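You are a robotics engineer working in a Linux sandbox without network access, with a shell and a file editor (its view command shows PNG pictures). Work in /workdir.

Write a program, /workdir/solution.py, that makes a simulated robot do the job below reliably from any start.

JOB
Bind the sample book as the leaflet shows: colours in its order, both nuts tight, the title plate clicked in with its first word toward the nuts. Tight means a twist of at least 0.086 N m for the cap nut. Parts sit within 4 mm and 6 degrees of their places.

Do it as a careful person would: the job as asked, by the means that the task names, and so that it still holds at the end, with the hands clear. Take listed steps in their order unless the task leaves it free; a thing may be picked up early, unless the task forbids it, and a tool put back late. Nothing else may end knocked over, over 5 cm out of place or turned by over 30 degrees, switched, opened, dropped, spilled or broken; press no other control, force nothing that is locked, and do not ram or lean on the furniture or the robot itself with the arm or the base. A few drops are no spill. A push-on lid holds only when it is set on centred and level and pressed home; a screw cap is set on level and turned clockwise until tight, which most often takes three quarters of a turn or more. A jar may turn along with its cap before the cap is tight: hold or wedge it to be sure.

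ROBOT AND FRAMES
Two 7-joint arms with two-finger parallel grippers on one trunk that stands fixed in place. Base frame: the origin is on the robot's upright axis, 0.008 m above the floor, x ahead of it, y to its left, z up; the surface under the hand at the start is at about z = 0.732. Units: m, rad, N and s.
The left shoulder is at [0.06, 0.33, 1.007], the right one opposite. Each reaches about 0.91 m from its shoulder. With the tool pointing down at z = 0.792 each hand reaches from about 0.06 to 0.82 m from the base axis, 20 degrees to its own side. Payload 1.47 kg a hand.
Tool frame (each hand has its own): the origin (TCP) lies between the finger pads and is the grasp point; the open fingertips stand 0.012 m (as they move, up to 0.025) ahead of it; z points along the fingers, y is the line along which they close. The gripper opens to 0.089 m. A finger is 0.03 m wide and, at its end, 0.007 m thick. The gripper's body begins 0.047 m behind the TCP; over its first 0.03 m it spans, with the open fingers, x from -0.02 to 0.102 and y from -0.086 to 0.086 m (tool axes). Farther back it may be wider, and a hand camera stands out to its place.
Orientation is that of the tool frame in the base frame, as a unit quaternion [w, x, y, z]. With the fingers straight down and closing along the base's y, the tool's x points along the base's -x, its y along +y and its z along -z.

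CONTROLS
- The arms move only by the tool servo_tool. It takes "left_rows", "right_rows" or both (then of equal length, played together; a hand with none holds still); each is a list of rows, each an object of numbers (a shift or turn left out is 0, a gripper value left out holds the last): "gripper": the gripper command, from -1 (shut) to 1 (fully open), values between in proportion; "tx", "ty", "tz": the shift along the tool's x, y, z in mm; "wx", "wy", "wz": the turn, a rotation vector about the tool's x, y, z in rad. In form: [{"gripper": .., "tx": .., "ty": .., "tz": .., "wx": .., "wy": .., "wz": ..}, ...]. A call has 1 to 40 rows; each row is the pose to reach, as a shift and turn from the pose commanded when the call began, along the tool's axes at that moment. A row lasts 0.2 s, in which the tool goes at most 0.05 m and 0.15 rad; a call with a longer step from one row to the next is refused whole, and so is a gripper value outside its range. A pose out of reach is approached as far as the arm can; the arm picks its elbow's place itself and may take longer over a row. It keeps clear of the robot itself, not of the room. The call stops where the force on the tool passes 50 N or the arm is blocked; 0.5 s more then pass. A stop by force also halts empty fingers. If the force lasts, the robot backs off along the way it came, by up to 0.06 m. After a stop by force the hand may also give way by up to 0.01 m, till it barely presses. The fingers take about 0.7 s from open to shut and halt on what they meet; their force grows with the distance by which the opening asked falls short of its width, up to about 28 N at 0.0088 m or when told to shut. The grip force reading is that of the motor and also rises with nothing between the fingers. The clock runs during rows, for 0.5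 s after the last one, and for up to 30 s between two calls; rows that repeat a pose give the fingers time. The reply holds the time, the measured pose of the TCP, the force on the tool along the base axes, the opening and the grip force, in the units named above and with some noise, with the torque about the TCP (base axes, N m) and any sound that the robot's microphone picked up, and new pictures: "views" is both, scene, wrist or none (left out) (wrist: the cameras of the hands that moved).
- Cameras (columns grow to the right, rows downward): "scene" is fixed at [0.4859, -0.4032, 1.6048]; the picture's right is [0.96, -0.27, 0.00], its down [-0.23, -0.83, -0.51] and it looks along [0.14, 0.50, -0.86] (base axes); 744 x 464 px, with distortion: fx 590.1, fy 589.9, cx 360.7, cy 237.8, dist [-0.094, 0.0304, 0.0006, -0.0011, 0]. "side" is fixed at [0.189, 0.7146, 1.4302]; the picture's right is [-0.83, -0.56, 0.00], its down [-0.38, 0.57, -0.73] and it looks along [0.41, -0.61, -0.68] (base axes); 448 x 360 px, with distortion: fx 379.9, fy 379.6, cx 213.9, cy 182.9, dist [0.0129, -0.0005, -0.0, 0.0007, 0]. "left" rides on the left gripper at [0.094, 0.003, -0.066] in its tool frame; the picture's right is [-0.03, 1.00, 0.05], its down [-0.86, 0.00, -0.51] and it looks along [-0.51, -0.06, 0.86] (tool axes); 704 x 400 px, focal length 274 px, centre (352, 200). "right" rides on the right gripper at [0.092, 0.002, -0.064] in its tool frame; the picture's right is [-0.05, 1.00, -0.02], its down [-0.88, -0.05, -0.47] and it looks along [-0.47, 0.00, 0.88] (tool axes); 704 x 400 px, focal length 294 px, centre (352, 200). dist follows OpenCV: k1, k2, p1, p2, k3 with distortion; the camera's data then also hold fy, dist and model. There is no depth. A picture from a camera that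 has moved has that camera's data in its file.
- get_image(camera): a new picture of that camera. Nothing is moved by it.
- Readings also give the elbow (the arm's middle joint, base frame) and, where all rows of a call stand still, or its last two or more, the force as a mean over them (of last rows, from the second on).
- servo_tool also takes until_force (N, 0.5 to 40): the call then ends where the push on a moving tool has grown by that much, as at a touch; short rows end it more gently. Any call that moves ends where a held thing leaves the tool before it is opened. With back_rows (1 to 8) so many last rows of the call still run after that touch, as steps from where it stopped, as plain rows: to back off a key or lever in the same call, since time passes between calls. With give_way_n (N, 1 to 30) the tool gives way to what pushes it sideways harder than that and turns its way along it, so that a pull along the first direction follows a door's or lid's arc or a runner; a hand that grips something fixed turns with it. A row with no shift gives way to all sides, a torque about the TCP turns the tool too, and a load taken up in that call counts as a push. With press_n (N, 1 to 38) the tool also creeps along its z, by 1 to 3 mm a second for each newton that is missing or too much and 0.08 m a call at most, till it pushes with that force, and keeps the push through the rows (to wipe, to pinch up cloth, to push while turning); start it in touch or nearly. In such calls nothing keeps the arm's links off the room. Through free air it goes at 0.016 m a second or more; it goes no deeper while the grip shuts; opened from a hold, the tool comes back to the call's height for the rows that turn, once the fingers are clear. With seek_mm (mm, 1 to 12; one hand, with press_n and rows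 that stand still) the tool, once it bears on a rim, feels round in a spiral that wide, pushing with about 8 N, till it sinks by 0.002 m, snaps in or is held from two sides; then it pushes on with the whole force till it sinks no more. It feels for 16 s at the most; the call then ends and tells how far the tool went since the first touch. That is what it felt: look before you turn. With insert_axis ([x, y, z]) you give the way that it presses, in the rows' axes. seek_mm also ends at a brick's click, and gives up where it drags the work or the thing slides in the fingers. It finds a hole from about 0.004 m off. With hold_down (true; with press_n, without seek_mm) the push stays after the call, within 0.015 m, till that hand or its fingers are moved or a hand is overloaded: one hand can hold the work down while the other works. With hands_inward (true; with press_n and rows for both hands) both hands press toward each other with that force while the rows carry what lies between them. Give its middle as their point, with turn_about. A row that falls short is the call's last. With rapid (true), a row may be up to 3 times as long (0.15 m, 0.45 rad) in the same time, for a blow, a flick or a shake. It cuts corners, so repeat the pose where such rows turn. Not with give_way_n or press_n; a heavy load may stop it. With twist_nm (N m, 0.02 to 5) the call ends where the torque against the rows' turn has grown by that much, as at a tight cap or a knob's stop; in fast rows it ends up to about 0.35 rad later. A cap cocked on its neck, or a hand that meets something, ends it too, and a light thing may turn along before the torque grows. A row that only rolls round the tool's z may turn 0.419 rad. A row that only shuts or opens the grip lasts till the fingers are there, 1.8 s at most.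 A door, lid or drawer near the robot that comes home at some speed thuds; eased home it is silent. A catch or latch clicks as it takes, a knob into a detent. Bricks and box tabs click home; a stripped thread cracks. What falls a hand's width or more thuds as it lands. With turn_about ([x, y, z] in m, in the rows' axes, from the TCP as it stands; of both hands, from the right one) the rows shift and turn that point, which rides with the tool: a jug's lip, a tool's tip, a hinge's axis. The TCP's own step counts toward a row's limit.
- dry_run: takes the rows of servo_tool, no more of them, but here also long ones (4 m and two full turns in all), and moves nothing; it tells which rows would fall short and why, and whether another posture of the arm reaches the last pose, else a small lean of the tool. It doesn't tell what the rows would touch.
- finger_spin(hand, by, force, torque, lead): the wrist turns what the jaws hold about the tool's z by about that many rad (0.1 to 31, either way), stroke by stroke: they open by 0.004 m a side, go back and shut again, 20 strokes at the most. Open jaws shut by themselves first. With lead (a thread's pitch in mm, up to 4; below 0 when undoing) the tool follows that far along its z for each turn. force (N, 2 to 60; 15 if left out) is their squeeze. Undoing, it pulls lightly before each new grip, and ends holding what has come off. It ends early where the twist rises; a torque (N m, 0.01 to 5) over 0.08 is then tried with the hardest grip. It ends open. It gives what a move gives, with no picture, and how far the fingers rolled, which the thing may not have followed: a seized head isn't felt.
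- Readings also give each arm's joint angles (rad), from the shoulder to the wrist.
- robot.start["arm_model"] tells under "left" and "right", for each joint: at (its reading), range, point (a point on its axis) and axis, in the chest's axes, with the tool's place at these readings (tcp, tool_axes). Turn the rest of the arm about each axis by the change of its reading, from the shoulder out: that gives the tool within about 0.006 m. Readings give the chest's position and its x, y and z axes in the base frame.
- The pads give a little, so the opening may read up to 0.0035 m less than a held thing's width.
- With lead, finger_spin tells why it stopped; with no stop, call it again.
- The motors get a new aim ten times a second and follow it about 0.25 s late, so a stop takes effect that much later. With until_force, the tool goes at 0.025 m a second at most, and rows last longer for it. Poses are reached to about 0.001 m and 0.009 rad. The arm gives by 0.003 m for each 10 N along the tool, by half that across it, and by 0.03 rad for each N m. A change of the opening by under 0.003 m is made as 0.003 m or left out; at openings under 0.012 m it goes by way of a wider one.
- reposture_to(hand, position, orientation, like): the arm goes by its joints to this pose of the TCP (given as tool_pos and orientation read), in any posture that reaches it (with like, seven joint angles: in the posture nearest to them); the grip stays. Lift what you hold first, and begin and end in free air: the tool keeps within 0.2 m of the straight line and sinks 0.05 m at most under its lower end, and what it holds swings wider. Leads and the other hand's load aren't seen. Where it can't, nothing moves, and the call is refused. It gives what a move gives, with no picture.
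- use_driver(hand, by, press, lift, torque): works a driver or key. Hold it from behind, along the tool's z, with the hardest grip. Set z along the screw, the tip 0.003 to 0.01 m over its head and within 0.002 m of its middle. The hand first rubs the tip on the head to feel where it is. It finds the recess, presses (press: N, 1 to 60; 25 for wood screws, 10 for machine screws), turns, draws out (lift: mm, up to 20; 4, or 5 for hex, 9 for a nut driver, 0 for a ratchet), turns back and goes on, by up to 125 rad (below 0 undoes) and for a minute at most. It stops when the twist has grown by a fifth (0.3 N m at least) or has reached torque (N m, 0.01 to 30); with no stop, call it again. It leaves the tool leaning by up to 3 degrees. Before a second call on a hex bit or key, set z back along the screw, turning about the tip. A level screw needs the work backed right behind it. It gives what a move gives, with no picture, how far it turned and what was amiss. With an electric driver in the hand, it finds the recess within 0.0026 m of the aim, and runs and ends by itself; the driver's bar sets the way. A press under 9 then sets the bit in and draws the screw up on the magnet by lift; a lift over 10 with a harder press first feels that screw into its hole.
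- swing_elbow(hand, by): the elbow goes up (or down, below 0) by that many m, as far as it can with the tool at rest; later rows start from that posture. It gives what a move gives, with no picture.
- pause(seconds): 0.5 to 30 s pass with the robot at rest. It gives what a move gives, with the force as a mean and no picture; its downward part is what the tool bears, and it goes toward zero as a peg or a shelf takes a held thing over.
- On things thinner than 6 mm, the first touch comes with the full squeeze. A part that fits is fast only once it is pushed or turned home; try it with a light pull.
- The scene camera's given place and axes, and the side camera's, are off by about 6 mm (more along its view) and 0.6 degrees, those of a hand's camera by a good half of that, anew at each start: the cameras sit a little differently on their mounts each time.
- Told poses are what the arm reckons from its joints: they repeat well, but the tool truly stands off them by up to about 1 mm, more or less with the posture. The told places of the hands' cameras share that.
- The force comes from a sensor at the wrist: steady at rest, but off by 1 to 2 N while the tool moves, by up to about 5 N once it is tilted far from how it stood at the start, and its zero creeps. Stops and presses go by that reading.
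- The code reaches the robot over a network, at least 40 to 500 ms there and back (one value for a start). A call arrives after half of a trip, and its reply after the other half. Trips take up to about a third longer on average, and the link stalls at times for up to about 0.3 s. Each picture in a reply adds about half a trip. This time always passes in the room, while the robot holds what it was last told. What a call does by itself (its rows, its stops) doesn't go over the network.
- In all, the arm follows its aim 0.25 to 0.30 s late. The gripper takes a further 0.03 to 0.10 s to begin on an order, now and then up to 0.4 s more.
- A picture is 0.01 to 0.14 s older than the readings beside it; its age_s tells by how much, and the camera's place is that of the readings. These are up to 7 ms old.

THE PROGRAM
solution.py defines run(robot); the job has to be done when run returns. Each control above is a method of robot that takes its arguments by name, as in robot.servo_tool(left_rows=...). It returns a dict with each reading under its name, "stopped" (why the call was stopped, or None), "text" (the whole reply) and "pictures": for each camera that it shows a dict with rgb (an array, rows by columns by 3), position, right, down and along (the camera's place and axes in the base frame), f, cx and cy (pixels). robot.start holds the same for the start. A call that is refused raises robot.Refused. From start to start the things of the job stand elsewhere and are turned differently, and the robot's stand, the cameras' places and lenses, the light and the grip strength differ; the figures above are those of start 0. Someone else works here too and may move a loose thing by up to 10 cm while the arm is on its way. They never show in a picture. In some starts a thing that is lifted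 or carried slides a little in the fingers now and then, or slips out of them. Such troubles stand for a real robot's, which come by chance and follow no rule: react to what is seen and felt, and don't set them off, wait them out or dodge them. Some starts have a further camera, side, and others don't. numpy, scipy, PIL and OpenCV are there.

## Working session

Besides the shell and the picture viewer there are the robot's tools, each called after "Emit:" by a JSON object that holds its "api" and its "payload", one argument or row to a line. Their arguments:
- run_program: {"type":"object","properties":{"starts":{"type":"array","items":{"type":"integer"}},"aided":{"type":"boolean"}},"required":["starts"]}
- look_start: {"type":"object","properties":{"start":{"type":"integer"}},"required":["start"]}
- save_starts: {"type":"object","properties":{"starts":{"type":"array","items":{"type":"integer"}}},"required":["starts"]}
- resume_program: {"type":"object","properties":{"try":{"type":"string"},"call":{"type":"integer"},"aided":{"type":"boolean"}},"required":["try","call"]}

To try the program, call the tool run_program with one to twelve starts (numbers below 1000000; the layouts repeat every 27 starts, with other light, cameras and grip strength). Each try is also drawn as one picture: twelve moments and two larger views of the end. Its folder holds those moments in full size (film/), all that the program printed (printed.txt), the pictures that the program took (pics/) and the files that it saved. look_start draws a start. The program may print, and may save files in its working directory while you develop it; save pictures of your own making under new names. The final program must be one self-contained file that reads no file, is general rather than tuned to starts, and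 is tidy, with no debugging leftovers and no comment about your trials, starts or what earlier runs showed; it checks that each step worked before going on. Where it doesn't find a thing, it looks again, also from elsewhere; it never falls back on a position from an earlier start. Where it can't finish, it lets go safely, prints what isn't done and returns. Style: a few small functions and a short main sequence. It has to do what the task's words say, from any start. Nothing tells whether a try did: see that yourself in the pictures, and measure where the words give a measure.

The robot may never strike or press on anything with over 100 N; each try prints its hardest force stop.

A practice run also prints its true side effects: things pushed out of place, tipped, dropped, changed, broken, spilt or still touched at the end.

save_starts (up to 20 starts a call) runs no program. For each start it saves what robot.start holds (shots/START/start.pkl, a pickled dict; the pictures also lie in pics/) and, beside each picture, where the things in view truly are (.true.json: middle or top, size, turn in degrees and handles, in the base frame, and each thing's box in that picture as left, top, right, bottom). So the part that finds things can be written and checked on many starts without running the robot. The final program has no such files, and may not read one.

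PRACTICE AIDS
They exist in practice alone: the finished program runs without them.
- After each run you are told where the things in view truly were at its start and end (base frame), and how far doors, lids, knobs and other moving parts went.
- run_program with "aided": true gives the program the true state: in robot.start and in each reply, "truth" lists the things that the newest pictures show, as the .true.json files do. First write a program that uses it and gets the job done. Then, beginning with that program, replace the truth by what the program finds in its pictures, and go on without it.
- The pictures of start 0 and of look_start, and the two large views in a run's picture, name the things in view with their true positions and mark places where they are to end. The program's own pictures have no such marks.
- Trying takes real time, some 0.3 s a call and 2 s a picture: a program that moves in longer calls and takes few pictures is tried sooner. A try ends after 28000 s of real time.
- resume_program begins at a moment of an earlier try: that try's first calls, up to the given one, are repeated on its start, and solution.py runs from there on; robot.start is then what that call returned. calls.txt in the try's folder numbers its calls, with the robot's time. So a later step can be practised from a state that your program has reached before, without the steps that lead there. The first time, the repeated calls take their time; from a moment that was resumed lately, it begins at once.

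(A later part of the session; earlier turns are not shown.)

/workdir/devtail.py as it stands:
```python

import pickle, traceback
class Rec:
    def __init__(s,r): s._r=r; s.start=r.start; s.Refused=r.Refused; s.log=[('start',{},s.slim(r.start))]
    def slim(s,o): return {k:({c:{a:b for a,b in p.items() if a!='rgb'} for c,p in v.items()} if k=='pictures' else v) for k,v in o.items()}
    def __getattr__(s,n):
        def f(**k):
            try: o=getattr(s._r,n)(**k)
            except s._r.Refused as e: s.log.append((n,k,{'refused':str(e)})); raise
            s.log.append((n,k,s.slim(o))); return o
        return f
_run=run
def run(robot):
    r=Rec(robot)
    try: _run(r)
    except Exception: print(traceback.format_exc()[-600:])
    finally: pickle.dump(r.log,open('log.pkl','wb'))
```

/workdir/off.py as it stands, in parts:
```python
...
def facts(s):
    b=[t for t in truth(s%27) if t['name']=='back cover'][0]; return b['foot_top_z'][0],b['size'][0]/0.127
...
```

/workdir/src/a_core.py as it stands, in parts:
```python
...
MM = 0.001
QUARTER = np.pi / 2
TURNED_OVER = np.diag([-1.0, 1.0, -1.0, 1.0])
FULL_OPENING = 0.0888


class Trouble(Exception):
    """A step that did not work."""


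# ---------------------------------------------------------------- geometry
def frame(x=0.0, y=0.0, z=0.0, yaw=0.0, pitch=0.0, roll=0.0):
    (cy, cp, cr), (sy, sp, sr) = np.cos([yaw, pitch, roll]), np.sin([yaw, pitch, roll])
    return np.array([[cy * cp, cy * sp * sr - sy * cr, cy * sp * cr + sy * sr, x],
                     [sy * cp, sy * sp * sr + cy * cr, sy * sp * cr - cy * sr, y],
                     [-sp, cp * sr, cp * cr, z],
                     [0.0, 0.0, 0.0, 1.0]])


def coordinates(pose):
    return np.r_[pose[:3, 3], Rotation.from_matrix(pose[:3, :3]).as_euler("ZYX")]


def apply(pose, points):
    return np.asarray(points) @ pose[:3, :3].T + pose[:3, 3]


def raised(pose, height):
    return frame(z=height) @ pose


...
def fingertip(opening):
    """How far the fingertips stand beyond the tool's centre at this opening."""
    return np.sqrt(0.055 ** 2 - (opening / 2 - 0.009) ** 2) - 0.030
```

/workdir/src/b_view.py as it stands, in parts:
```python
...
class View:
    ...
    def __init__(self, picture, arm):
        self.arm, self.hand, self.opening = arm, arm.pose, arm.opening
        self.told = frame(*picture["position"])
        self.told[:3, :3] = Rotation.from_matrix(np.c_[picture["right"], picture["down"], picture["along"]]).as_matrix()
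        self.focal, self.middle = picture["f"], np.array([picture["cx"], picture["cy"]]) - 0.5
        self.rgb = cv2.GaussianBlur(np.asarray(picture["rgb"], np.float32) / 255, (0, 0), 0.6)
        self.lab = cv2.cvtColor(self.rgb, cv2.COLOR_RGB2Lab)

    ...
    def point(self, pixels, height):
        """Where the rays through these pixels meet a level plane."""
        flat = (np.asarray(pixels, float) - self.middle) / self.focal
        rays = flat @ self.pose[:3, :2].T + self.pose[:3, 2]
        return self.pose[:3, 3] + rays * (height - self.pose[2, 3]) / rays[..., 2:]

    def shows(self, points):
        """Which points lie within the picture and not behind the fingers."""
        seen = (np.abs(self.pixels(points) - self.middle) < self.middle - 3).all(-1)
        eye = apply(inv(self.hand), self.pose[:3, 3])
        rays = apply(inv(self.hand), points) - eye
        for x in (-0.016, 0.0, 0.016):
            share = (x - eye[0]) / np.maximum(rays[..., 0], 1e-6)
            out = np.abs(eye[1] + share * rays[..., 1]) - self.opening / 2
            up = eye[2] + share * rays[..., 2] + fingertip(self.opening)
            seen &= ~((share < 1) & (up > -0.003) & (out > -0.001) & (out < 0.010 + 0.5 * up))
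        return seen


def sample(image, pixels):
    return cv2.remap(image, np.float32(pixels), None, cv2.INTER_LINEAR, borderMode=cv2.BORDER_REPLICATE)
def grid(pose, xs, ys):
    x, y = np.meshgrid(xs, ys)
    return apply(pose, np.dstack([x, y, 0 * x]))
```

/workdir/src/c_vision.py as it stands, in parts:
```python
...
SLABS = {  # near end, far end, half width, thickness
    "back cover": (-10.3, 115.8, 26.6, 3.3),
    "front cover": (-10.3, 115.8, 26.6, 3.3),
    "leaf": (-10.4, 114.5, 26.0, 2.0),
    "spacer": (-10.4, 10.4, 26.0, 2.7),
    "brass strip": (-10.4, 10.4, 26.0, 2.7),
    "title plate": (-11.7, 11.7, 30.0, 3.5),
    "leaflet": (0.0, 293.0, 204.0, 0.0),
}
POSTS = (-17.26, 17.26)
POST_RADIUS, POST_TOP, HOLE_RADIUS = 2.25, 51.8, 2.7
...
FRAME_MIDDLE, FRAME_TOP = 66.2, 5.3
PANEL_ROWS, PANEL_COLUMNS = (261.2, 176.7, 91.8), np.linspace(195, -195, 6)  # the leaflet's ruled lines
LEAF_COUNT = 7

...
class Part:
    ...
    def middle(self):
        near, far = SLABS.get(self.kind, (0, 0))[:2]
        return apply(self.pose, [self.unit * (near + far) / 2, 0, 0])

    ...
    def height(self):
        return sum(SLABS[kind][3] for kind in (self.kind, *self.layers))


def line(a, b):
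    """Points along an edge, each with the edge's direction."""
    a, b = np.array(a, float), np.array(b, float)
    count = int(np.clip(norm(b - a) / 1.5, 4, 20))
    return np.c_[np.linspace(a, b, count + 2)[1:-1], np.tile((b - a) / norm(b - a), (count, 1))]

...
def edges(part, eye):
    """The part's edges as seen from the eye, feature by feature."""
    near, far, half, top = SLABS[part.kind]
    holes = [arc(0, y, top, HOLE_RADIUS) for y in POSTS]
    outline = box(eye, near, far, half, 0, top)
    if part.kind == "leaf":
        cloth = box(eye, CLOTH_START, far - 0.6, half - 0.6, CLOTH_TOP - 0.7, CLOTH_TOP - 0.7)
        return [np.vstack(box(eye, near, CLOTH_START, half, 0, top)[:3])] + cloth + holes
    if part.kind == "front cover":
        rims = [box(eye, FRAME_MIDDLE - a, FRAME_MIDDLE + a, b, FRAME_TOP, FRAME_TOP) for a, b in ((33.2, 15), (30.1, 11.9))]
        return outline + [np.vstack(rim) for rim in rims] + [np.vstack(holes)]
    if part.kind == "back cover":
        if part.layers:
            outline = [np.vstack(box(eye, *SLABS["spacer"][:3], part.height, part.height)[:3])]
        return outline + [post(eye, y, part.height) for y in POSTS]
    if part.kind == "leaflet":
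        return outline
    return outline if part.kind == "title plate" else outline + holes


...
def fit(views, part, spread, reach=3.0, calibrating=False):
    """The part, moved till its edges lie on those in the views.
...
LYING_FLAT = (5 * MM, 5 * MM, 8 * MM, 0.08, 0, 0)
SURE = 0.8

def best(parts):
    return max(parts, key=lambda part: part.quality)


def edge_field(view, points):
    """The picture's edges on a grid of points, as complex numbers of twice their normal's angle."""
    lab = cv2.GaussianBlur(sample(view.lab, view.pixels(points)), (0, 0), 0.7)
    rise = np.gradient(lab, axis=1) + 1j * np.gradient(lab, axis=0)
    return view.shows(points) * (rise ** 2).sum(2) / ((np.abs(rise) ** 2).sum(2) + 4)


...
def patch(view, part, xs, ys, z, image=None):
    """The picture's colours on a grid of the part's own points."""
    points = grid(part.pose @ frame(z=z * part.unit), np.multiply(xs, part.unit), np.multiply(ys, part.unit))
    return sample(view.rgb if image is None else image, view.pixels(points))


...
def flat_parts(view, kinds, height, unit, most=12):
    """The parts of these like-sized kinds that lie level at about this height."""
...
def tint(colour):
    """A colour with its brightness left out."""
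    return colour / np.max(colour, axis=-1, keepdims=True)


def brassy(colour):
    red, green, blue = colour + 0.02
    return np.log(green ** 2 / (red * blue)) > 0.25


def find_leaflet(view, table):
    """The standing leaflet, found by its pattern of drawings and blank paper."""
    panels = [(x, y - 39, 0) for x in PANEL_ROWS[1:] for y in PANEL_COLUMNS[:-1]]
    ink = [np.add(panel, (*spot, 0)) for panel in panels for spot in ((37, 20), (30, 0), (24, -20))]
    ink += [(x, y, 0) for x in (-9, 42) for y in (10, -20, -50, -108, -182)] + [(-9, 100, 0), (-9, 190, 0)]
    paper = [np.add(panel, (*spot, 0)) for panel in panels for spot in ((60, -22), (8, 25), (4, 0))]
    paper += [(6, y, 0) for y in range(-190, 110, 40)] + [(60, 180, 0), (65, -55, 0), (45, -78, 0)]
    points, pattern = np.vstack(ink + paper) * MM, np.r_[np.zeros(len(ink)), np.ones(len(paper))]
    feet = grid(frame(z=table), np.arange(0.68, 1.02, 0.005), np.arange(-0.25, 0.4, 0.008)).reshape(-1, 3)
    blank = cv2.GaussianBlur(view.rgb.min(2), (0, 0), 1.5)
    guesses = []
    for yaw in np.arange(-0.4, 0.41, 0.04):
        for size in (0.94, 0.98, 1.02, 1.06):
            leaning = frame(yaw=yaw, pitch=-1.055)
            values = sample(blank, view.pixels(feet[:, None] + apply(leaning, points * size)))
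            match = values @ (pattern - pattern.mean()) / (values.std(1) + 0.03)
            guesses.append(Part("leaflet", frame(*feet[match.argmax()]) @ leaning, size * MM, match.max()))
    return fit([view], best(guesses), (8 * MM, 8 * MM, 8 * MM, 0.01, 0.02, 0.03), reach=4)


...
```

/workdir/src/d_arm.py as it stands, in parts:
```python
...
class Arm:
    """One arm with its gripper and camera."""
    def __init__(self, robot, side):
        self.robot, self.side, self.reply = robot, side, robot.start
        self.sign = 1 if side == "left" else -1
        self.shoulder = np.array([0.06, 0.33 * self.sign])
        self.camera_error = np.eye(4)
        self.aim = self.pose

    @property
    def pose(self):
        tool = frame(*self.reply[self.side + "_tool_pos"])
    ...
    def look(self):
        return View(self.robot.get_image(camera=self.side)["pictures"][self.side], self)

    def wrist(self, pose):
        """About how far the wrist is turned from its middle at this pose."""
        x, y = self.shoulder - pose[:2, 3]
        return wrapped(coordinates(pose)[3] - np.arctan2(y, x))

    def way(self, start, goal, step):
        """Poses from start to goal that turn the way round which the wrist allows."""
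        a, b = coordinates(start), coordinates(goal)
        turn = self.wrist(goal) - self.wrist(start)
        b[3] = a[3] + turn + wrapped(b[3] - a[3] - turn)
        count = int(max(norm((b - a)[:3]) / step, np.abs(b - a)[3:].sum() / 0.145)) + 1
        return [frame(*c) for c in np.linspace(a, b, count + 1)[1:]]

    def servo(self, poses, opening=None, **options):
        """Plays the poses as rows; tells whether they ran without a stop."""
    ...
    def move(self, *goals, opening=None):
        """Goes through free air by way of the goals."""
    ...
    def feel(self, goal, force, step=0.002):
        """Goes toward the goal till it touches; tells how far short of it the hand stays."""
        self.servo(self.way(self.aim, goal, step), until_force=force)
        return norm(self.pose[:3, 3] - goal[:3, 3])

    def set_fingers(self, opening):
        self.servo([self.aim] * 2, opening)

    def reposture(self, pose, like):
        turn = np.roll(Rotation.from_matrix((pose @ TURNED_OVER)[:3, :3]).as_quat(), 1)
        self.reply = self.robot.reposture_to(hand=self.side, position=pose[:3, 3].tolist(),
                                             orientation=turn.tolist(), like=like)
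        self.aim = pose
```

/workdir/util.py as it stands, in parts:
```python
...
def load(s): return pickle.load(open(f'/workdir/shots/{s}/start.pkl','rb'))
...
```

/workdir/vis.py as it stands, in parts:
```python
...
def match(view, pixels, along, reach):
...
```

View /workdir/v/a.png

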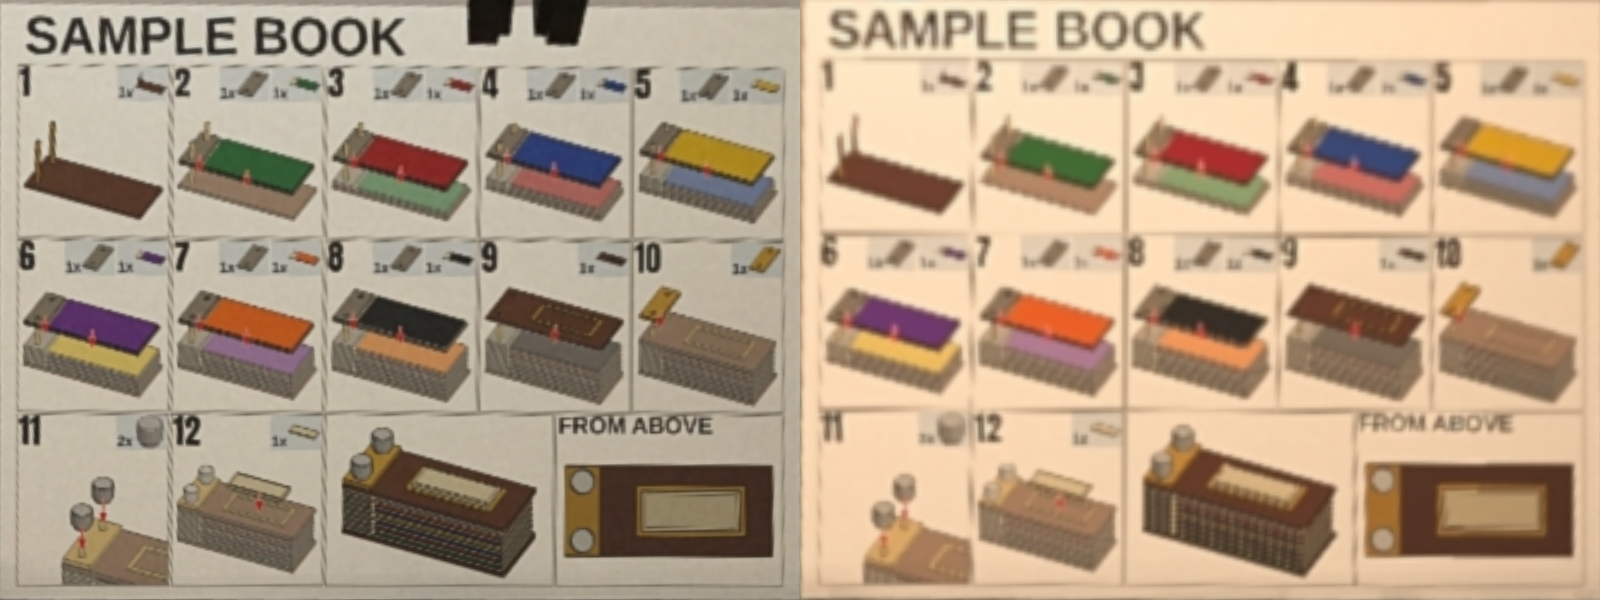

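```bash
cd /workdir && python - <<'E'
p='src/c_vision.py'; s=open(p).read()
s=s.replace('''    """A colour with its brightness left out."""
    return colour / np.max(colour, axis=-1, keepdims=True)
''','''    """A colour's hue as a unit vector, which shrinks toward zero for greys."""
    chroma = colour - colour.mean(-1, keepdims=True)
    return chroma / np.maximum(norm(chroma, axis=-1, keepdims=True), 0.25 * colour.max(-1, keepdims=True) + 0.05)
''')
open(p,'w').write(s)
E
sed -i 's/V\[1:4\]/V[1:5]/' /tmp/t.py; python /tmp/t.py
```

```text
0 q0.99 2.3s [2, 2, 3, 3, 3, 2, 2, 2] match 0.20 other 0.36 | within 0.15 between 0.43 21 [0.15 0.16 0.17 0.23 0.84 0.87]
1 q0.99 1.8s [3, 2, 3, 3, 2, 1, 3, 2] match 0.20 other 0.37 | within 0.22 between 0.38 17 [0.04 0.05 0.05 0.05 0.62 0.65]
2 q0.99 1.9s [2, 2, 2, 2, 3, 1, 1, 2] match 0.24 other 0.32 | within 0.14 between 0.37 16 [0.06 0.07 0.08 0.68 0.72 0.73]
8 q0.66 1.9s [2, 2, 2, 2, 2, 1, 2, 1] match 0.16 other 0.38 | within 0.09 between 0.44 17 [0.03 0.05 0.05 0.05 0.05 0.57]
10 q0.61 2.0s [2, 1, 2, 2, 2, 1, 2, 2] match 0.55 other 0.27 | within 0.09 between 0.38 19 [0.05 0.06 0.06 0.45 0.9  0.91]
12 q0.99 1.9s [2, 3, 3, 1, 3, 2, 2, 2] match 0.25 other 0.40 | within 0.15 between 0.41 22 [-0.02  0.    0.    0.52  0.53  0.55]
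14 q0.99 1.8s [2, 1, 2, 2, 2, 2, 2, 2] match 0.28 other 0.36 | within 0.04 between 0.47 18 [-0.01  0.01  0.01  0.69  0.82  0.83]
17 q0.99 2.0s [2, 2, 2, 2, 3, 2, 2, 2] match 0.25 other 0.31 | within 0.16 between 0.41 20 [0.04 0.06 0.06 0.06 0.5  0.59]
24 q0.99 1.8s [2, 3, 1, 3, 2, 2, 1, 1] match 0.10 other 0.34 | within 0.09 between 0.36 19 [0.07 0.09 0.09 0.09 0.78 0.83]
25 q0.99 2.0s [2, 1, 2, 2, 1, 3, 1, 1] match 0.29 other 0.30 | within 0.05 between 0.38 19 [-0.11 -0.09 -0.09  0.63  0.79  0.79]
```

View /workdir/v/a.png

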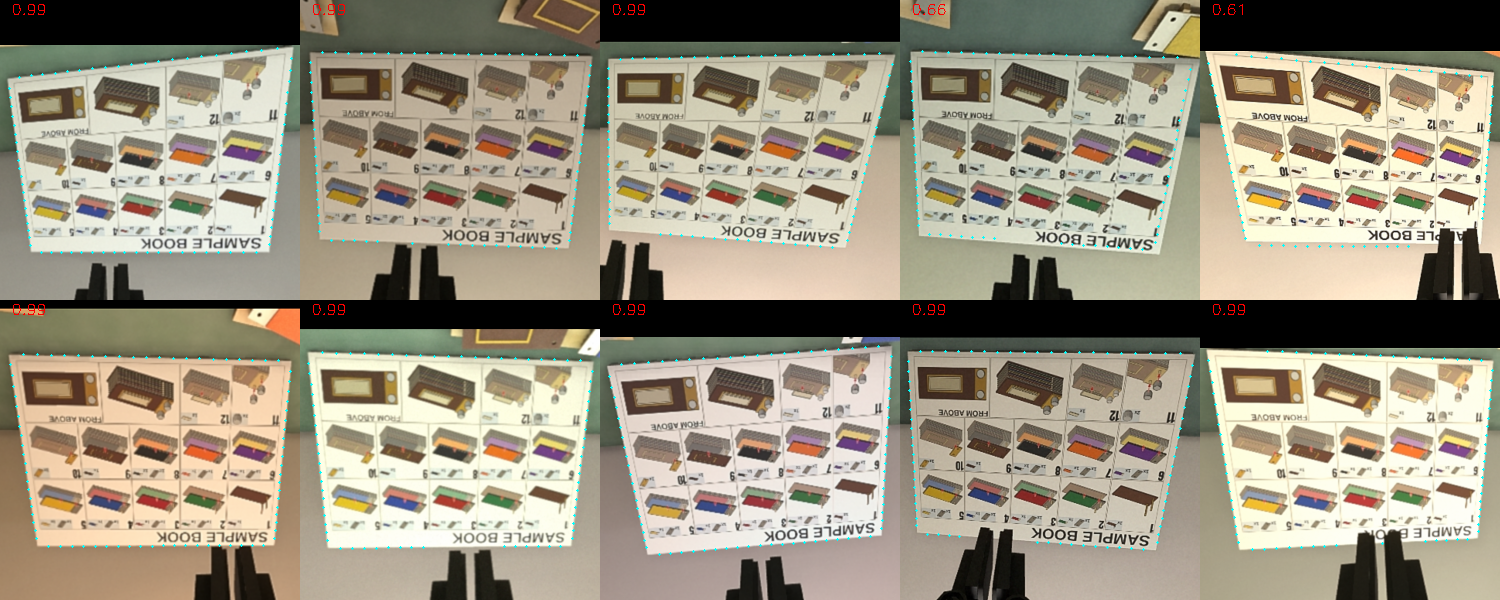

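```bash
cd /workdir && python - <<'E'
p='src/c_vision.py'; s=open(p).read()
s=s.replace('''    "leaflet": (0.0, 293.0, 204.0, 0.0),
''','').replace('''    if part.kind == "leaflet":
        return outline
''','').replace("(red * blue)) > 0.25","(red * blue)) > 0.33")
s=s.replace('''PANEL_ROWS, PANEL_COLUMNS = (261.2, 176.7, 91.8), np.linspace(195, -195, 6)  # the leaflet's ruled lines
''','''PANELS = [(x, y, 0) for x in (176.7, 91.8) for y in (156, 78, 0, -78, -156)]  # lower edges of the leaflet's steps
''').replace('''    panels = [(x, y - 39, 0) for x in PANEL_ROWS[1:] for y in PANEL_COLUMNS[:-1]]
''','').replace("in panels","in PANELS")
s=s[:s.index("            match = values @")]+'''            match = values @ (pattern - pattern.mean()) / ((values.std(1) + 0.02) * pattern.std() * len(pattern))
            guesses.append(Part("leaflet", frame(*feet[match.argmax()]) @ leaning, size * MM, match.max()))
    return best(guesses)


def leaflet_colours(view, leaflet):
    """The colour of the leaf that each step adds: the deepest in its drawing, against the paper's white."""
    colours = []
    for x, y, _ in PANELS[1:LEAF_COUNT + 1]:
        pixels = patch(view, leaflet, x + np.arange(24, 62), y + np.arange(-28, 10), 0).reshape(-1, 3)
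        pixels, share = pixels[pixels.min(1).argsort()], len(pixels) // 6
        colours.append(np.median(pixels[:share], 0) / np.median(pixels[-share // 2:], 0))
    return np.array(colours)

'''
open(p,'w').write(s)
p='src/b_view.py'; s=open(p).read()
s=s.replace("self.arm, self.hand, self.opening = arm, arm.pose, arm.opening","self.arm, self.hand, self.opening, self.held = arm, arm.pose, arm.opening, arm.held")
s=s.replace('''not behind the fingers."""''','''not behind the fingers or what they hold."""''')
s=s.replace('''(out < 0.010 + 0.5 * up))
''','''(out < 0.010 + 0.5 * up))
        if self.held:
            share = (self.held.pose[2, 3] - eye[2]) / np.minimum(rays[..., 2], -1e-6)
            seen &= (share > 0.85) | (self.held.gap(eye + share[..., None] * rays) > 0.003)
''')
open(p,'w').write(s)
p='src/c_vision.py'; s=open(p).read()
s=s.replace('''(self.kind, *self.layers))
''','''(self.kind, *self.layers))

    def gap(self, points):
        """How far outside the part's outline the points lie."""
        near, far, half, _ = np.multiply(SLABS[self.kind], self.unit)
        local = apply(inv(self.pose), points)
        return np.max([near - local[..., 0], local[..., 0] - far, np.abs(local[..., 1]) - half], axis=0)
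''').replace("SLABS.get(self.kind, (0, 0))[:2]","SLABS[self.kind][:2]")
open(p,'w').write(s)
p='src/d_arm.py'; s=open(p).read()
s=s.replace('''        self.aim = self.pose

    @property
    def pose''','''        self.table = NOMINAL_TABLE  # its height as this arm reckons it
        self.held = None  # the part in the fingers, placed in the hand's frame
        self.aim = self.pose

    @property
    def pose''')
s=s.replace('''    def set_fingers''','''    def settle(self, goal):
        """Comes down to the goal again and again, each time aiming off by what the joints' friction cost."""
        aim = goal
        for _ in range(4):
            self.move(frame(0.003, 0.003, 0.008) @ aim @ frame(yaw=0.02), raised(aim, 0.003), aim)
            miss = coordinates(inv(self.pose) @ goal)
            print('   settle', np.round(miss * 1000, 1), file=DBG)
            if norm(miss[:2]) < 0.35 * MM and abs(miss[3]) < 0.004:
                return
            aim = aim @ frame(*0.8 * miss[:4])

    def set_fingers''')
open(p,'w').write(s)
p='src/a_core.py'; s=open(p).read()
s=s.replace("FULL_OPENING = 0.0888\n","FULL_OPENING = 0.0888\nNOMINAL_TABLE = 0.74\nUPRIGHT_REACH = 0.705  # from the shoulder, with the fingers pointing down\nTRAVEL = 0.115  # the height over the table at which a loaded hand clears everything\n")
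open(p,'w').write(s)
E
sed -i 's/ims.append(zoom.*//; s/^save.*//' /tmp/t.py; python /tmp/t.py | cut -c1-72
cat > src/e_job.py <<'E'

# ---------------------------------------------------------------- finding things

@dataclass
class Bench:
    """The two arms, and what is known of the things in front of them."""
    left: Arm
    right: Arm
    unit: float = MM
    book: Part = None
    cloths: np.ndarray = None  # the leaves' colours in the leaflet's order


def lookouts(arm):
    """The poses from which an arm's camera covers its side of the table, the likeliest first."""
    ys, z = ((0.4, 0.29, 0.18, 0.07, -0.04), 0.96) if arm.side == "left" else ((-0.27, -0.18, -0.09, 0.0), 0.92)
    return [[frame(x, y, z + higher, arm.sign * QUARTER) for y in ys]
            for x, higher in ((0.6, 0.0), (0.5, 0.0), (0.56, 0.04))]


def rest(arm):
    arm.move(arm.clear(), frame(0.55, 0.3 * arm.sign, 0.92, arm.sign * QUARTER))


def sightings(bench, view, height):
    """The loose flat parts in a view, of the kinds that its arm handles."""
    if view.arm is bench.left:
        parts = flat_parts(view, ["leaf", "front cover"], height, bench.unit)
    else:
        parts = [replace(part, kind="brass strip") if brassy(part.colour) else part
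                 for part in flat_parts(view, ["spacer"], height, bench.unit)]
    return [part for part in parts if norm((part.pose - bench.book.pose)[:2, 3]) > 0.008]


def survey(bench, arm, poses):
    """Looks from the poses and notes each loose part once."""
    parts = []
    for pose in poses:
        arm.move(arm.clear(), pose, opening=FULL_OPENING)
        parts += sightings(bench, arm.look(), arm.table + 0.01)
    arm.loose = []
    for part in sorted(parts, key=lambda part: (part.kind != "brass strip", -part.quality)):
        if all(norm((part.middle - other.middle)[:2]) > 0.015 for other in arm.loose):
            arm.loose.append(part)
    print('survey', arm.side, [(p.kind[:2], round(p.quality, 2)) for p in arm.loose], file=DBG)


def take_stock(bench, arm, kinds):
    for poses in lookouts(arm):
        survey(bench, arm, poses)
        if sorted(part.kind for part in arm.loose) == sorted(kinds):
            return
    raise Trouble(f"not all parts on the {arm.side} are to be seen")


def read_leaflet(arm):
    """The leaves' colours in the order of the leaflet's steps."""
    for x, y in ((0.65, 0.08), (0.6, -0.02), (0.6, 0.2)):
        arm.reposture(frame(x, y, 1.06, pitch=-0.73), LOOKING_AHEAD)
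        arm.set_fingers(0.0)
        view = arm.look()
        leaflet = find_leaflet(view, arm.table)
        print('leaflet', round(leaflet.quality, 2), file=DBG)
        if leaflet.quality > 0.65:
            arm.reposture(lookouts(arm)[0][0], ELBOW_UP)
            return leaflet_colours(view, leaflet)
    raise Trouble("the leaflet is not to be seen")


def match_colours(printed, parts):
    """The real leaves' colours, put in the order of the printed ones."""
    cloths = np.array([part.colour for part in parts if part.kind == "leaf"])
    balanced = cloths / cloths.mean(0) * printed.mean(0)
    return cloths[linear_sum_assignment(((tint(printed)[:, None] - tint(balanced)) ** 2).sum(2))[1]]


def find_back_cover(arm):
    for poses in lookouts(arm):
        for pose in poses[2:]:
            arm.move(pose, opening=FULL_OPENING)
            for part in flat_parts(arm.look(), ["back cover", "front cover", "leaf"], arm.table, MM):
                if part.kind == "back cover":
                    return part
    raise Trouble("the back cover is not to be seen")


def calibrate(arm, cover):
    """Touches the back cover and views it from three sides: that gives its size and the camera's true place."""
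    x, y = arm.shoulder - cover.middle[:2]
    above, views = frame(*cover.middle[:2], arm.table, np.arctan2(y, x)), []
    for turn, height in ((-1.4, 0.115), (0.0, 0.17), (1.4, 0.115)):
        arm.move(above @ frame(z=height, yaw=turn * arm.sign), opening=FULL_OPENING)
        views.append(arm.look())
    seen = flat_parts(views[1], ["back cover"], cover.pose[2, 3], cover.unit, most=4)
    if not seen:
        raise Trouble("the back cover is not where it was")
    cover = min(seen, key=lambda part: norm(part.middle - cover.middle))
    touch = raised(grip_on(arm, cover, 65), arm.table - cover.pose[2, 3] + fingertip(0.0))
    arm.move(raised(touch, 0.085), opening=0.0)
    arm.move(raised(touch, 0.025))
    if arm.feel(raised(touch, -0.02), 2.0, step=0.0012) < 0.002:
        raise Trouble("no back cover is to be felt")
    arm.table = arm.pose[2, 3] - fingertip(0.0) - cover.height * cover.unit
    arm.move(arm.clear())
    middle = views[1].point(views[1].pixels(cover.middle), arm.table)
    cover.unit *= (views[1].pose[2, 3] - arm.table) / (views[1].pose[2, 3] - cover.pose[2, 3])
    cover.pose = frame(*(middle - cover.middle)) @ cover.pose
    for reach in (10, 5, 2):
        cover = fit(views, cover, (5 * MM, 5 * MM, 0, 0.05, 0, 0), reach, calibrating=True)
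    print('calib', arm.side, round(arm.table, 4), np.round(coordinates(arm.camera_error) * 1000, 1), round(cover.unit * 1000, 4), round(cover.quality, 2), np.round(cover.middle, 4), file=DBG)
    if cover.quality < SURE:
        raise Trouble(f"the {arm.side} camera's views of the back cover disagree")
    return cover


def find(bench, arm, kind, number=None):
    """Looks closely at a loose part: where it was last seen, and else all over the table."""
    def wanted(part):
        return part.kind == kind and (kind != "leaf" or norm(tint(bench.cloths) - tint(part.colour), axis=1).argmin() == number)

    for poses in [None] + lookouts(arm):
        if poses:
            survey(bench, arm, poses)
        for guess in sorted(filter(wanted, arm.loose), key=lambda part: part.middle[0]):
            arm.loose = [part for part in arm.loose if part is not guess]
            arm.move(arm.clear(), arm.clear(grip_on(arm, guess)), opening=opening_for(guess))
            for part in filter(wanted, sightings(bench, arm.look(), guess.pose[2, 3])):
                if norm((part.middle - guess.middle)[:2]) < 0.03:
                    print('found', kind, number, np.round(part.middle, 4), round(np.degrees(coordinates(part.pose)[3]), 1), round(part.quality, 2), file=DBG)
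                    return part
    raise Trouble(f"no {kind} is to be seen")


# ---------------------------------------------------------------- handling

def opening_for(part):
    return 2 * SLABS[part.kind][2] * part.unit + 0.0075


def grip_on(arm, part, along=48):
    """The place of the fingertips on a part's underside, turned as suits the wrist."""
    pose = part.pose @ frame(along * part.unit if SLABS[part.kind][1] > along else 0)
    if part.kind in ("leaf", "front cover"):
        return pose
    return min(pose, pose @ frame(yaw=np.pi), key=lambda pose: abs(arm.wrist(pose) + arm.sign * 0.9))


def grasp(arm, part, tips, depth=0.0025):
    """Takes the part with the fingertips that far under its underside, if there is room, and lifts it."""
    width, opening = 2 * SLABS[part.kind][2] * part.unit, opening_for(part)
    goal = raised(tips, max(-depth, arm.table + 0.5 * MM - tips[2, 3]) + fingertip(width))
    arm.move(arm.clear(goal), raised(goal, 0.02), raised(goal, 0.012), opening=opening)
    if not arm.servo(arm.way(arm.aim, goal, 0.003), until_force=4.0):
        if arm.pose[2, 3] - goal[2, 3] > 0.002:
            raise Trouble(f"the fingers met something beside the {part.kind}")
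        arm.move(raised(arm.pose, fingertip(width) - fingertip(opening) + MM))
    arm.set_fingers(0.0)
    arm.held = replace(part, pose=inv(arm.pose) @ part.pose)
    print('  grasp', np.round(coordinates(arm.held.pose) * 1000, 1), round(arm.opening - width, 4), arm.reply[arm.side + '_force'], file=DBG)
    x, _, z, yaw, _, _ = coordinates(arm.held.pose)
    arm.held.pose = frame(x, 0, z, QUARTER * round(yaw / QUARTER))
    if abs(arm.opening - width + 0.0015) > 0.004:
        raise Trouble(f"the fingers did not close on the {part.kind}")
    arm.move(raised(arm.aim, 0.01), arm.clear())


def release(arm):
    """Opens the fingers a little and draws the hand up."""
    arm.set_fingers(arm.opening + 0.009)
    arm.held = None
    arm.move(raised(arm.aim, 0.01), arm.clear())


def clutter(view, pose, xs, ys):
    """The share of a level patch that is hidden or shows edges."""
    points = grid(pose, np.arange(*xs, MM), np.arange(*ys, MM))
    return np.mean((np.abs(edge_field(view, points)) > 0.5) | ~view.shows(points))


def bring_back_cover(arm, cover):
    """Sets the back cover down on bare table where both hands work well, its posts to the right."""
    arm.move(frame(0.44, 0.0, 0.98, QUARTER), opening=FULL_OPENING)
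    view = arm.look()
    places = [frame(x, y, arm.table, QUARTER) for x in (0.39, 0.37, 0.42, 0.45) for y in (-0.02, -0.05, 0.01)]
    place = min(places, key=lambda pose: round(clutter(view, pose, (-0.025, 0.13), (-0.045, 0.045)), 2))
    tips = grip_on(arm, cover)
    arm.move(arm.clear(tips))
    cover = fit([arm.look()], cover, ON_THE_TABLE)
    if cover.quality < SURE:
        raise Trouble("the back cover is not where it was")
    grasp(arm, cover, grip_on(arm, cover))
    goal = place @ inv(arm.held.pose)
    arm.move(arm.clear(goal), raised(goal, 0.012))
    arm.feel(goal, 4.0)
    release(arm)
    return replace(cover, pose=place)


def drag(arm, place, shift):
    """Slides a board along x by pressing the shut fingers on it; tells how far it went."""
    touch = raised(place, fingertip(0.0))
    arm.move(arm.clear(), arm.clear(touch), opening=0.0)
    arm.move(raised(touch, 0.028))
    if not 0.003 < arm.feel(touch, 3.0) < 0.014:
        raise Trouble("the fingers did not come down on bare board")
    start = arm.pose
    arm.servo([start] * 4 + arm.way(start, frame(shift) @ start, 0.006), press_n=12.0)
    print('drag', shift, np.round(coordinates(inv(start) @ arm.pose) * 1000, 1), arm.reply[arm.side + '_force'], arm.reply['stopped'], file=DBG)
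    arm.aim = arm.pose
    arm.servo([arm.aim] * 2, until_force=3.0)
    print('drag', np.round(coordinates(inv(start) @ arm.pose) * 1000, 1), arm.reply[arm.side + '_force'], arm.reply['stopped'], file=DBG)
    went = arm.pose[0, 3] - start[0, 3]
    arm.servo(arm.way(arm.aim, frame(-0.003 * np.sign(shift), 0, 0.005) @ arm.aim, 0.002) + [raised(arm.aim, 0.04)] * 2)
    print('drag', np.round(coordinates(inv(arm.aim) @ arm.pose) * 1000, 1), arm.reply[arm.side + '_force'], arm.reply['stopped'], file=DBG)
    arm.aim = arm.pose
    arm.move(arm.clear())
    return went


def pull_board(arm):
    """Draws an arm's board nearer if parts on it lie out of reach."""
    middles = np.array([part.middle[:2] for part in arm.loose])
    x, y = (middles - arm.shoulder).T
    excess = np.max(x - np.sqrt(UPRIGHT_REACH ** 2 - y ** 2))
    if excess < 0.005:
        return
    spots = grid(frame(*middles.mean(0), arm.table), np.arange(-0.04, 0.01, MM), np.arange(-0.02, 0.02, MM)).reshape(-1, 3)
    footprint = grid(np.eye(4), np.linspace(-0.01, 0.01, 5), np.linspace(-0.015, 0.015, 7)).reshape(-1, 3)
    room = np.min([part.gap(spots[:, None] + footprint) for part in arm.loose], (0, 2))
    place = frame(*spots[room.argmax()], arm.sign * QUARTER)
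    print('room', room.max(), file=DBG)
    went = drag(arm, place, -excess - 0.01)
    arm.pulls.append((frame(went) @ place, -went))
    arm.loose = [replace(part, pose=frame(went) @ part.pose) for part in arm.loose]


def return_board(arm):
    while arm.pulls:
        drag(arm, *arm.pulls.pop())
    rest(arm)


def view_book(bench, arm):
    """Views the book's posts from both sides and notes where it lies."""
    book = replace(bench.book, pose=raised(bench.book.pose, arm.table - bench.book.pose[2, 3]))
    facing, views = book.pose @ frame(yaw=0 if arm is bench.left else np.pi), []
    for aside in (-0.075, 0.075):
        arm.move(arm.clear(), arm.clear(facing @ frame(0.04, aside * arm.sign)))
        views.append(arm.look())
    book = fit(views, book, ON_THE_TABLE, reach=4)
    print('  book', np.round(coordinates(book.pose)[:4] * 1000, 1), round(book.quality, 2), file=DBG)
    if book.quality < 0.7:
        raise Trouble("the book is not where it was")
    bench.book = book
    return views


def check_hold(arm, view):
    """Sees just how the part sits in the fingers."""
    part = replace(arm.held, pose=view.hand @ arm.held.pose)
    part = fit([view], part, (2 * MM, MM, MM, 0.01, 0.02, 0.01), reach=4)
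    print('  held', np.round(coordinates(inv(view.hand) @ part.pose) * 1000, 1), round(part.quality, 2), file=DBG)
    if part.quality < 0.7:
        raise Trouble(f"the {part.kind} has slipped in the fingers")
    arm.held = replace(part, pose=inv(view.hand) @ part.pose)


def thread(bench, arm, kind, number=None):
    """Fetches a part and lowers it over both posts onto the book."""
    part = find(bench, arm, kind, number)
    tips = grip_on(arm, part)
    if arm is bench.right:
        part.pose = tips @ frame(yaw=np.pi)
    grasp(arm, part, tips, depth=0.002)
    check_hold(arm, view_book(bench, arm)[-1])
    book = bench.book
    goal = book.pose @ inv(arm.held.pose)
    arm.move(arm.clear(goal))
    arm.settle(raised(goal, POST_TOP * book.unit + 0.003))
    seat = raised(arm.aim, goal[2, 3] + book.height * book.unit + 0.002 - arm.pose[2, 3])
    short = arm.feel(seat, 4.0)
    print('  thread', kind, round(short, 4), arm.reply[arm.side + '_force'], arm.reply['stopped'], arm.reply['time_s'], file=DBG)
    if short > 0.004:
        raise Trouble(f"the {kind} did not go over the posts")
    release(arm)
    book.layers += (kind,)
    rest(arm)

E
python - <<'E'
p='/workdir/src/d_arm.py'; s=open(p).read()
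s=s.replace('''        self.aim = self.pose

    @property
    def pose''','''        self.loose = []  # the parts last seen on this arm's side
        self.pulls = []  # where and by how much its board has to be pushed back
        self.aim = self.pose

    @property
    def pose''')
s=s.replace('''    def wrist(''','''    def clear(self, pose=None):
        """The pose, by default the present one, raised to where the hand is clear of everything."""
        pose = self.aim if pose is None else pose
        return raised(pose, max(self.table + TRAVEL - pose[2, 3], 0))

    def wrist(''')
open(p,'w').write(s)
p='/workdir/src/a_core.py'; s=open(p).read()
s=s.replace("\n\n\nclass Trouble","\nELBOW_UP = [0.2, 0.0, 0.0, 2.0, 0.0, 1.2, -1.5]\nLOOKING_AHEAD = [0.5, 0.3, -0.2, 1.8, 0.0, 0.5, -2.6]\n\n\nclass Trouble")
open(p,'w').write(s)
p='/workdir/src/c_vision.py'; s=open(p).read()
s=s.replace("SURE = 0.8","ON_THE_TABLE = (3 * MM, 3 * MM, 0, 0.05, 0, 0)\nSURE = 0.8")
open(p,'w').write(s)
p='/workdir/devtail.py'; s=open(p).read()
s=s.replace("import pickle, traceback","import pickle, traceback, io\nDBG=io.StringIO()").replace("finally: pickle","finally: open('dbg.txt','w').write(DBG.getvalue()); pickle")
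open(p,'w').write(s)
E
cat > t1.py <<'E'
def run(robot):
    left, right = Arm(robot, "left"), Arm(robot, "right")
    bench = Bench(left, right)
    right.reposture(frame(0.58, -0.3, 0.97, -QUARTER), ELBOW_UP)
    printed = read_leaflet(left)
    bench.book = bring_back_cover(left, calibrate(left, find_back_cover(left)))
    bench.unit, right.table = bench.book.unit, left.table
    take_stock(bench, left, ["leaf"] * LEAF_COUNT + ["front cover"])
    bench.cloths = match_colours(printed, left.loose)
    pull_board(left)
    rest(left)
    calibrate(right, bench.book)
    take_stock(bench, right, ["spacer"] * LEAF_COUNT + ["brass strip"])
    pull_board(right)
    rest(right)
    for number in range(LEAF_COUNT):
        thread(bench, left, "leaf", number)
        thread(bench, right, "spacer")
    thread(bench, left, "front cover")
    thread(bench, right, "brass strip")
    return_board(left); return_board(right)
E
cat src/*.py t1.py devtail.py > solution.py; python -m pyflakes solution.py 2>&1 | head
```

```text
0 q0.88 2.0s [2, 2, 3, 3, 3, 2, 2, 2] match 0.21 other 0.35 | within 0.1
1 q0.86 2.0s [3, 2, 3, 3, 2, 1, 3, 2] match 0.18 other 0.36 | within 0.2
2 q0.88 1.9s [2, 2, 2, 2, 3, 1, 1, 2] match 0.25 other 0.32 | within 0.1
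8 q0.88 1.8s [2, 2, 2, 2, 2, 1, 2, 1] match 0.12 other 0.36 | within 0.0
10 q0.88 1.8s [2, 1, 2, 2, 2, 1, 2, 2] match 0.39 other 0.30 | within 0.
12 q0.86 1.9s [2, 3, 3, 1, 3, 2, 2, 2] match 0.27 other 0.39 | within 0.
14 q0.89 2.1s [2, 1, 2, 2, 2, 2, 2, 2] match 0.31 other 0.35 | within 0.
17 q0.88 2.0s [2, 2, 2, 2, 3, 2, 2, 2] match 0.27 other 0.30 | within 0.
24 q0.87 1.9s [2, 3, 1, 3, 2, 2, 1, 1] match 0.10 other 0.33 | within 0.
25 q0.88 2.0s [2, 1, 2, 2, 1, 3, 1, 1] match 0.31 other 0.30 | within 0.
python3.13: No module named pyflakes
```

Emit:
{"api": "run_program", "payload": {
  "starts": [1]
}}

```text
start 1: the program ran to its end; ended at 46 s after 26 calls; force stops 0; side effects: book back is still touched; picture: runs/010_start1/film.png
truly, at the start (base frame, m): back cover middle [0.58, 0.079, 0.767], turned 142.0 degrees; green sample leaf middle [0.684, 0.254, 0.761], turned 75.0 degrees; spacer middle [0.701, -0.055, 0.76], turned -81.0 degrees; red sample leaf middle [0.548, 0.443, 0.761], turned 61.0 degrees; spacer middle [0.699, -0.103, 0.76], turned -100.0 degrees; blue sample leaf middle [0.708, 0.418, 0.761], turned -93.0 degrees; spacer middle [0.696, -0.147, 0.76], turned -101.0 degrees; yellow sample leaf middle [0.603, 0.263, 0.761], turned -112.0 degrees; spacer middle [0.681, -0.202, 0.76], turned -107.0 degrees; purple sample leaf middle [0.625, 0.429, 0.761], turned 70.0 degrees; spacer middle [0.785, -0.061, 0.76], turned -96.0 degrees; orange sample leaf middle [0.781, 0.409, 0.761], turned -98.0 degrees; spacer middle [0.781, -0.106, 0.76], turned -65.0 degrees; black sample leaf middle [0.53, 0.273, 0.761], turned 62.0 degrees; spacer middle [0.771, -0.156, 0.76], turned 95.0 degrees; front cover middle [0.766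, 0.248, 0.761], turned -106.0 degrees
truly, at the end (base frame, m): back cover middle [0.58, 0.077, 0.767], turned 142.0 degrees; green sample leaf middle [0.684, 0.254, 0.761], turned 75.0 degrees; spacer middle [0.701, -0.055, 0.76], turned -81.0 degrees; red sample leaf middle [0.548, 0.443, 0.761], turned 61.0 degrees; spacer middle [0.699, -0.103, 0.76], turned -100.0 degrees; blue sample leaf middle [0.708, 0.418, 0.761], turned -93.0 degrees; spacer middle [0.696, -0.147, 0.76], turned -101.0 degrees; yellow sample leaf middle [0.603, 0.263, 0.761], turned -112.0 degrees; spacer middle [0.681, -0.202, 0.76], turned -107.0 degrees; purple sample leaf middle [0.625, 0.429, 0.761], turned 70.0 degrees; spacer middle [0.785, -0.061, 0.76], turned -96.0 degrees; orange sample leaf middle [0.781, 0.409, 0.761], turned -98.0 degrees; spacer middle [0.781, -0.106, 0.76], turned -65.0 degrees; black sample leaf middle [0.53, 0.273, 0.761], turned 62.0 degrees; spacer middle [0.771, -0.156, 0.76], turned 95.0 degrees; front cover middle [0.766, 0.248, 0.761], turned -106.0 degrees
ecent call last):
  File "solution.py", line 834, in run
    try: _run(r)
         ~~~~^^^
  File "solution.py", line 803, in run
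    bench.book = bring_back_cover(left, calibrate(left, find_back_cover(left)))
                 ~~~~~~~~~~~~~~~~^^^^^^^^^^^^^^^^^^^^^^^^^^^^^^^^^^^^^^^^^^^^^^
  File "solution.py", line 700, in bring_back_cover
    grasp(arm, cover, grip_on(arm, cover))
    ~~~~~^^^^^^^^^^^^^^^^^^^^^^^^^^^^^^^^^
  File "solution.py", line 672, in grasp
    raise Trouble(f"the fingers did not close on the {part.kind}")
<run_path>.Trouble: the fingers did not close on the back cover
```

```bash
cd /workdir && cat > calls.py <<'E'
import sys,pickle,glob,numpy as np
d=sorted(glob.glob(f'/workdir/runs/*_start{sys.argv[1]}'))[-1] if sys.argv[1].isdigit() else sys.argv[1]
L=pickle.load(open(d+'/log.pkl','rb')); a=int(sys.argv[2]); b=int(sys.argv[3]) if len(sys.argv)>3 else None
for i,(n,k,o) in list(enumerate(L))[a:b]:
    h=k.get('hand') or k.get('camera') or ('left' if 'left_rows' in k else 'right')
    if 'refused' in o: print(i,n,o); continue
    if h+'_tool_pos' not in o: print(i,n,h); continue
    tail=o['text'].split('chest axes')[1].split('\n',1)[1:] if 'chest axes' in o['text'] else ''
    print(i,n[:5],h[0],o['time_s'],len(k.get(h+'_rows',[])),{a:b for a,b in k.items() if 'rows' not in a and a not in('hand','like','orientation','position')} or '',o[h+'_tool_pos'],o[h+'_force'],o[h+'_width'],o[h+'_finger_force'],(o['stopped'] or '')[:60],' '.join(tail).replace('\n',' ')[:int(sys.argv[4]) if len(sys.argv)>4 else 0])
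E
cat runs/010_start1/dbg.txt; python calls.py 1 -14
```

```text
leaflet 0.86
calib left 0.7414 [-1.3 -2.5 -3.3 -1.  -3.4 -4.2] 1.0136 0.88 [0.5804 0.0789 0.7414]
  grasp [-48.3  -1.3 -24.1   1.4  -1.2   2.5] -0.0199 [-0.8, -1.8, 2.7]
13 get_image left
14 servo l 23.8 12  [0.578, 0.0797, 0.8549] [0.0, -0.1, -0.1] 0.0888 0.0  
15 get_image left
16 servo l 27.8 14  [0.5685, 0.0853, 0.8495] [0.0, -0.4, 0.0] 0.0 22.7  
17 servo l 29.2 4  [0.5678, 0.0852, 0.7892] [0.0, 0.0, -0.2] 0.0 23.0  
18 servo l 33.6 38 {'until_force': 2.0} [0.5687, 0.0851, 0.769] [0.0, -0.4, 0.2] 0.0 22.1 stopped in row 19 (left hand): the force on the tool changed 
19 servo l 35.2 5  [0.5678, 0.0852, 0.8565] [0.0, -0.3, -0.6] 0.0 22.8  
20 servo l 37.8 9  [0.4393, -0.0006, 0.9797] [0.1, -0.3, -0.1] 0.0888 0.0  
21 get_image left
22 servo l 40.4 9  [0.5839, 0.0754, 0.8558] [0.3, 0.0, -0.1] 0.0888 0.1  
23 get_image left
24 servo l 42.7 6  [0.5833, 0.0758, 0.7755] [-0.1, -0.4, -0.2] 0.062 0.2  
25 servo l 44.3 5 {'until_force': 4.0} [0.5831, 0.0758, 0.7637] [0.0, -0.1, 0.2] 0.062 0.0  
26 servo l 45.5 2  [0.5834, 0.0746, 0.7655] [-0.8, -1.8, 2.7] 0.034 21.1  
```

View /workdir/runs/010_start1/film.png

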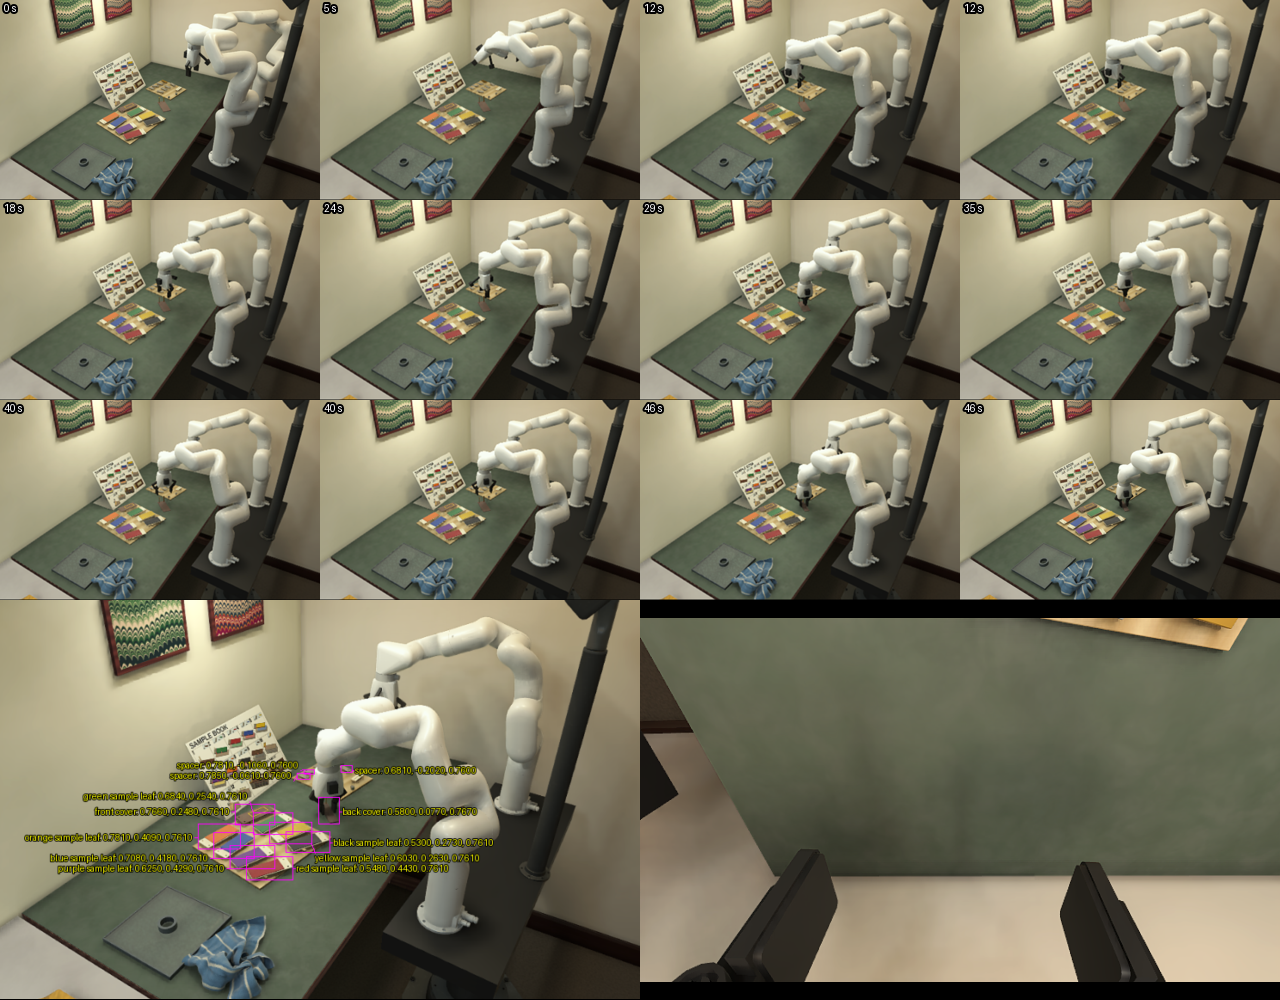

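```bash
cd /workdir && cat > t2.py <<'E'
def rep(a,t=''): print(t,np.round(coordinates(a.pose)*1000,1).tolist(),a.reply[a.side+'_force'],a.opening,a.reply[a.side+'_finger_force'],(a.reply['stopped'] or '')[:70],file=DBG)
def run(robot):
    a=Arm(robot,'left'); p=a.pose
    a.feel(raised(p,-0.02),2.0,0.001); rep(a,'touch')
    t=a.pose
    for h in (0.0025,0.0012):
        a.move(raised(t,0.012),raised(t,h+0.002),raised(t,h),opening=0.062); rep(a)
        for w in (0.056,0.052,0.047,0.04,0.0):
            a.set_fingers(w); rep(a,w)
            if w in (0.052,0.0): a.look()
    a.move(raised(t,0.04)); rep(a); a.look()
E
cat src/*.py t2.py devtail.py > solution.py; python -c "
from off import *; print(facts(1))"
```

```text
(0.741, 1.0078740157480315)
```

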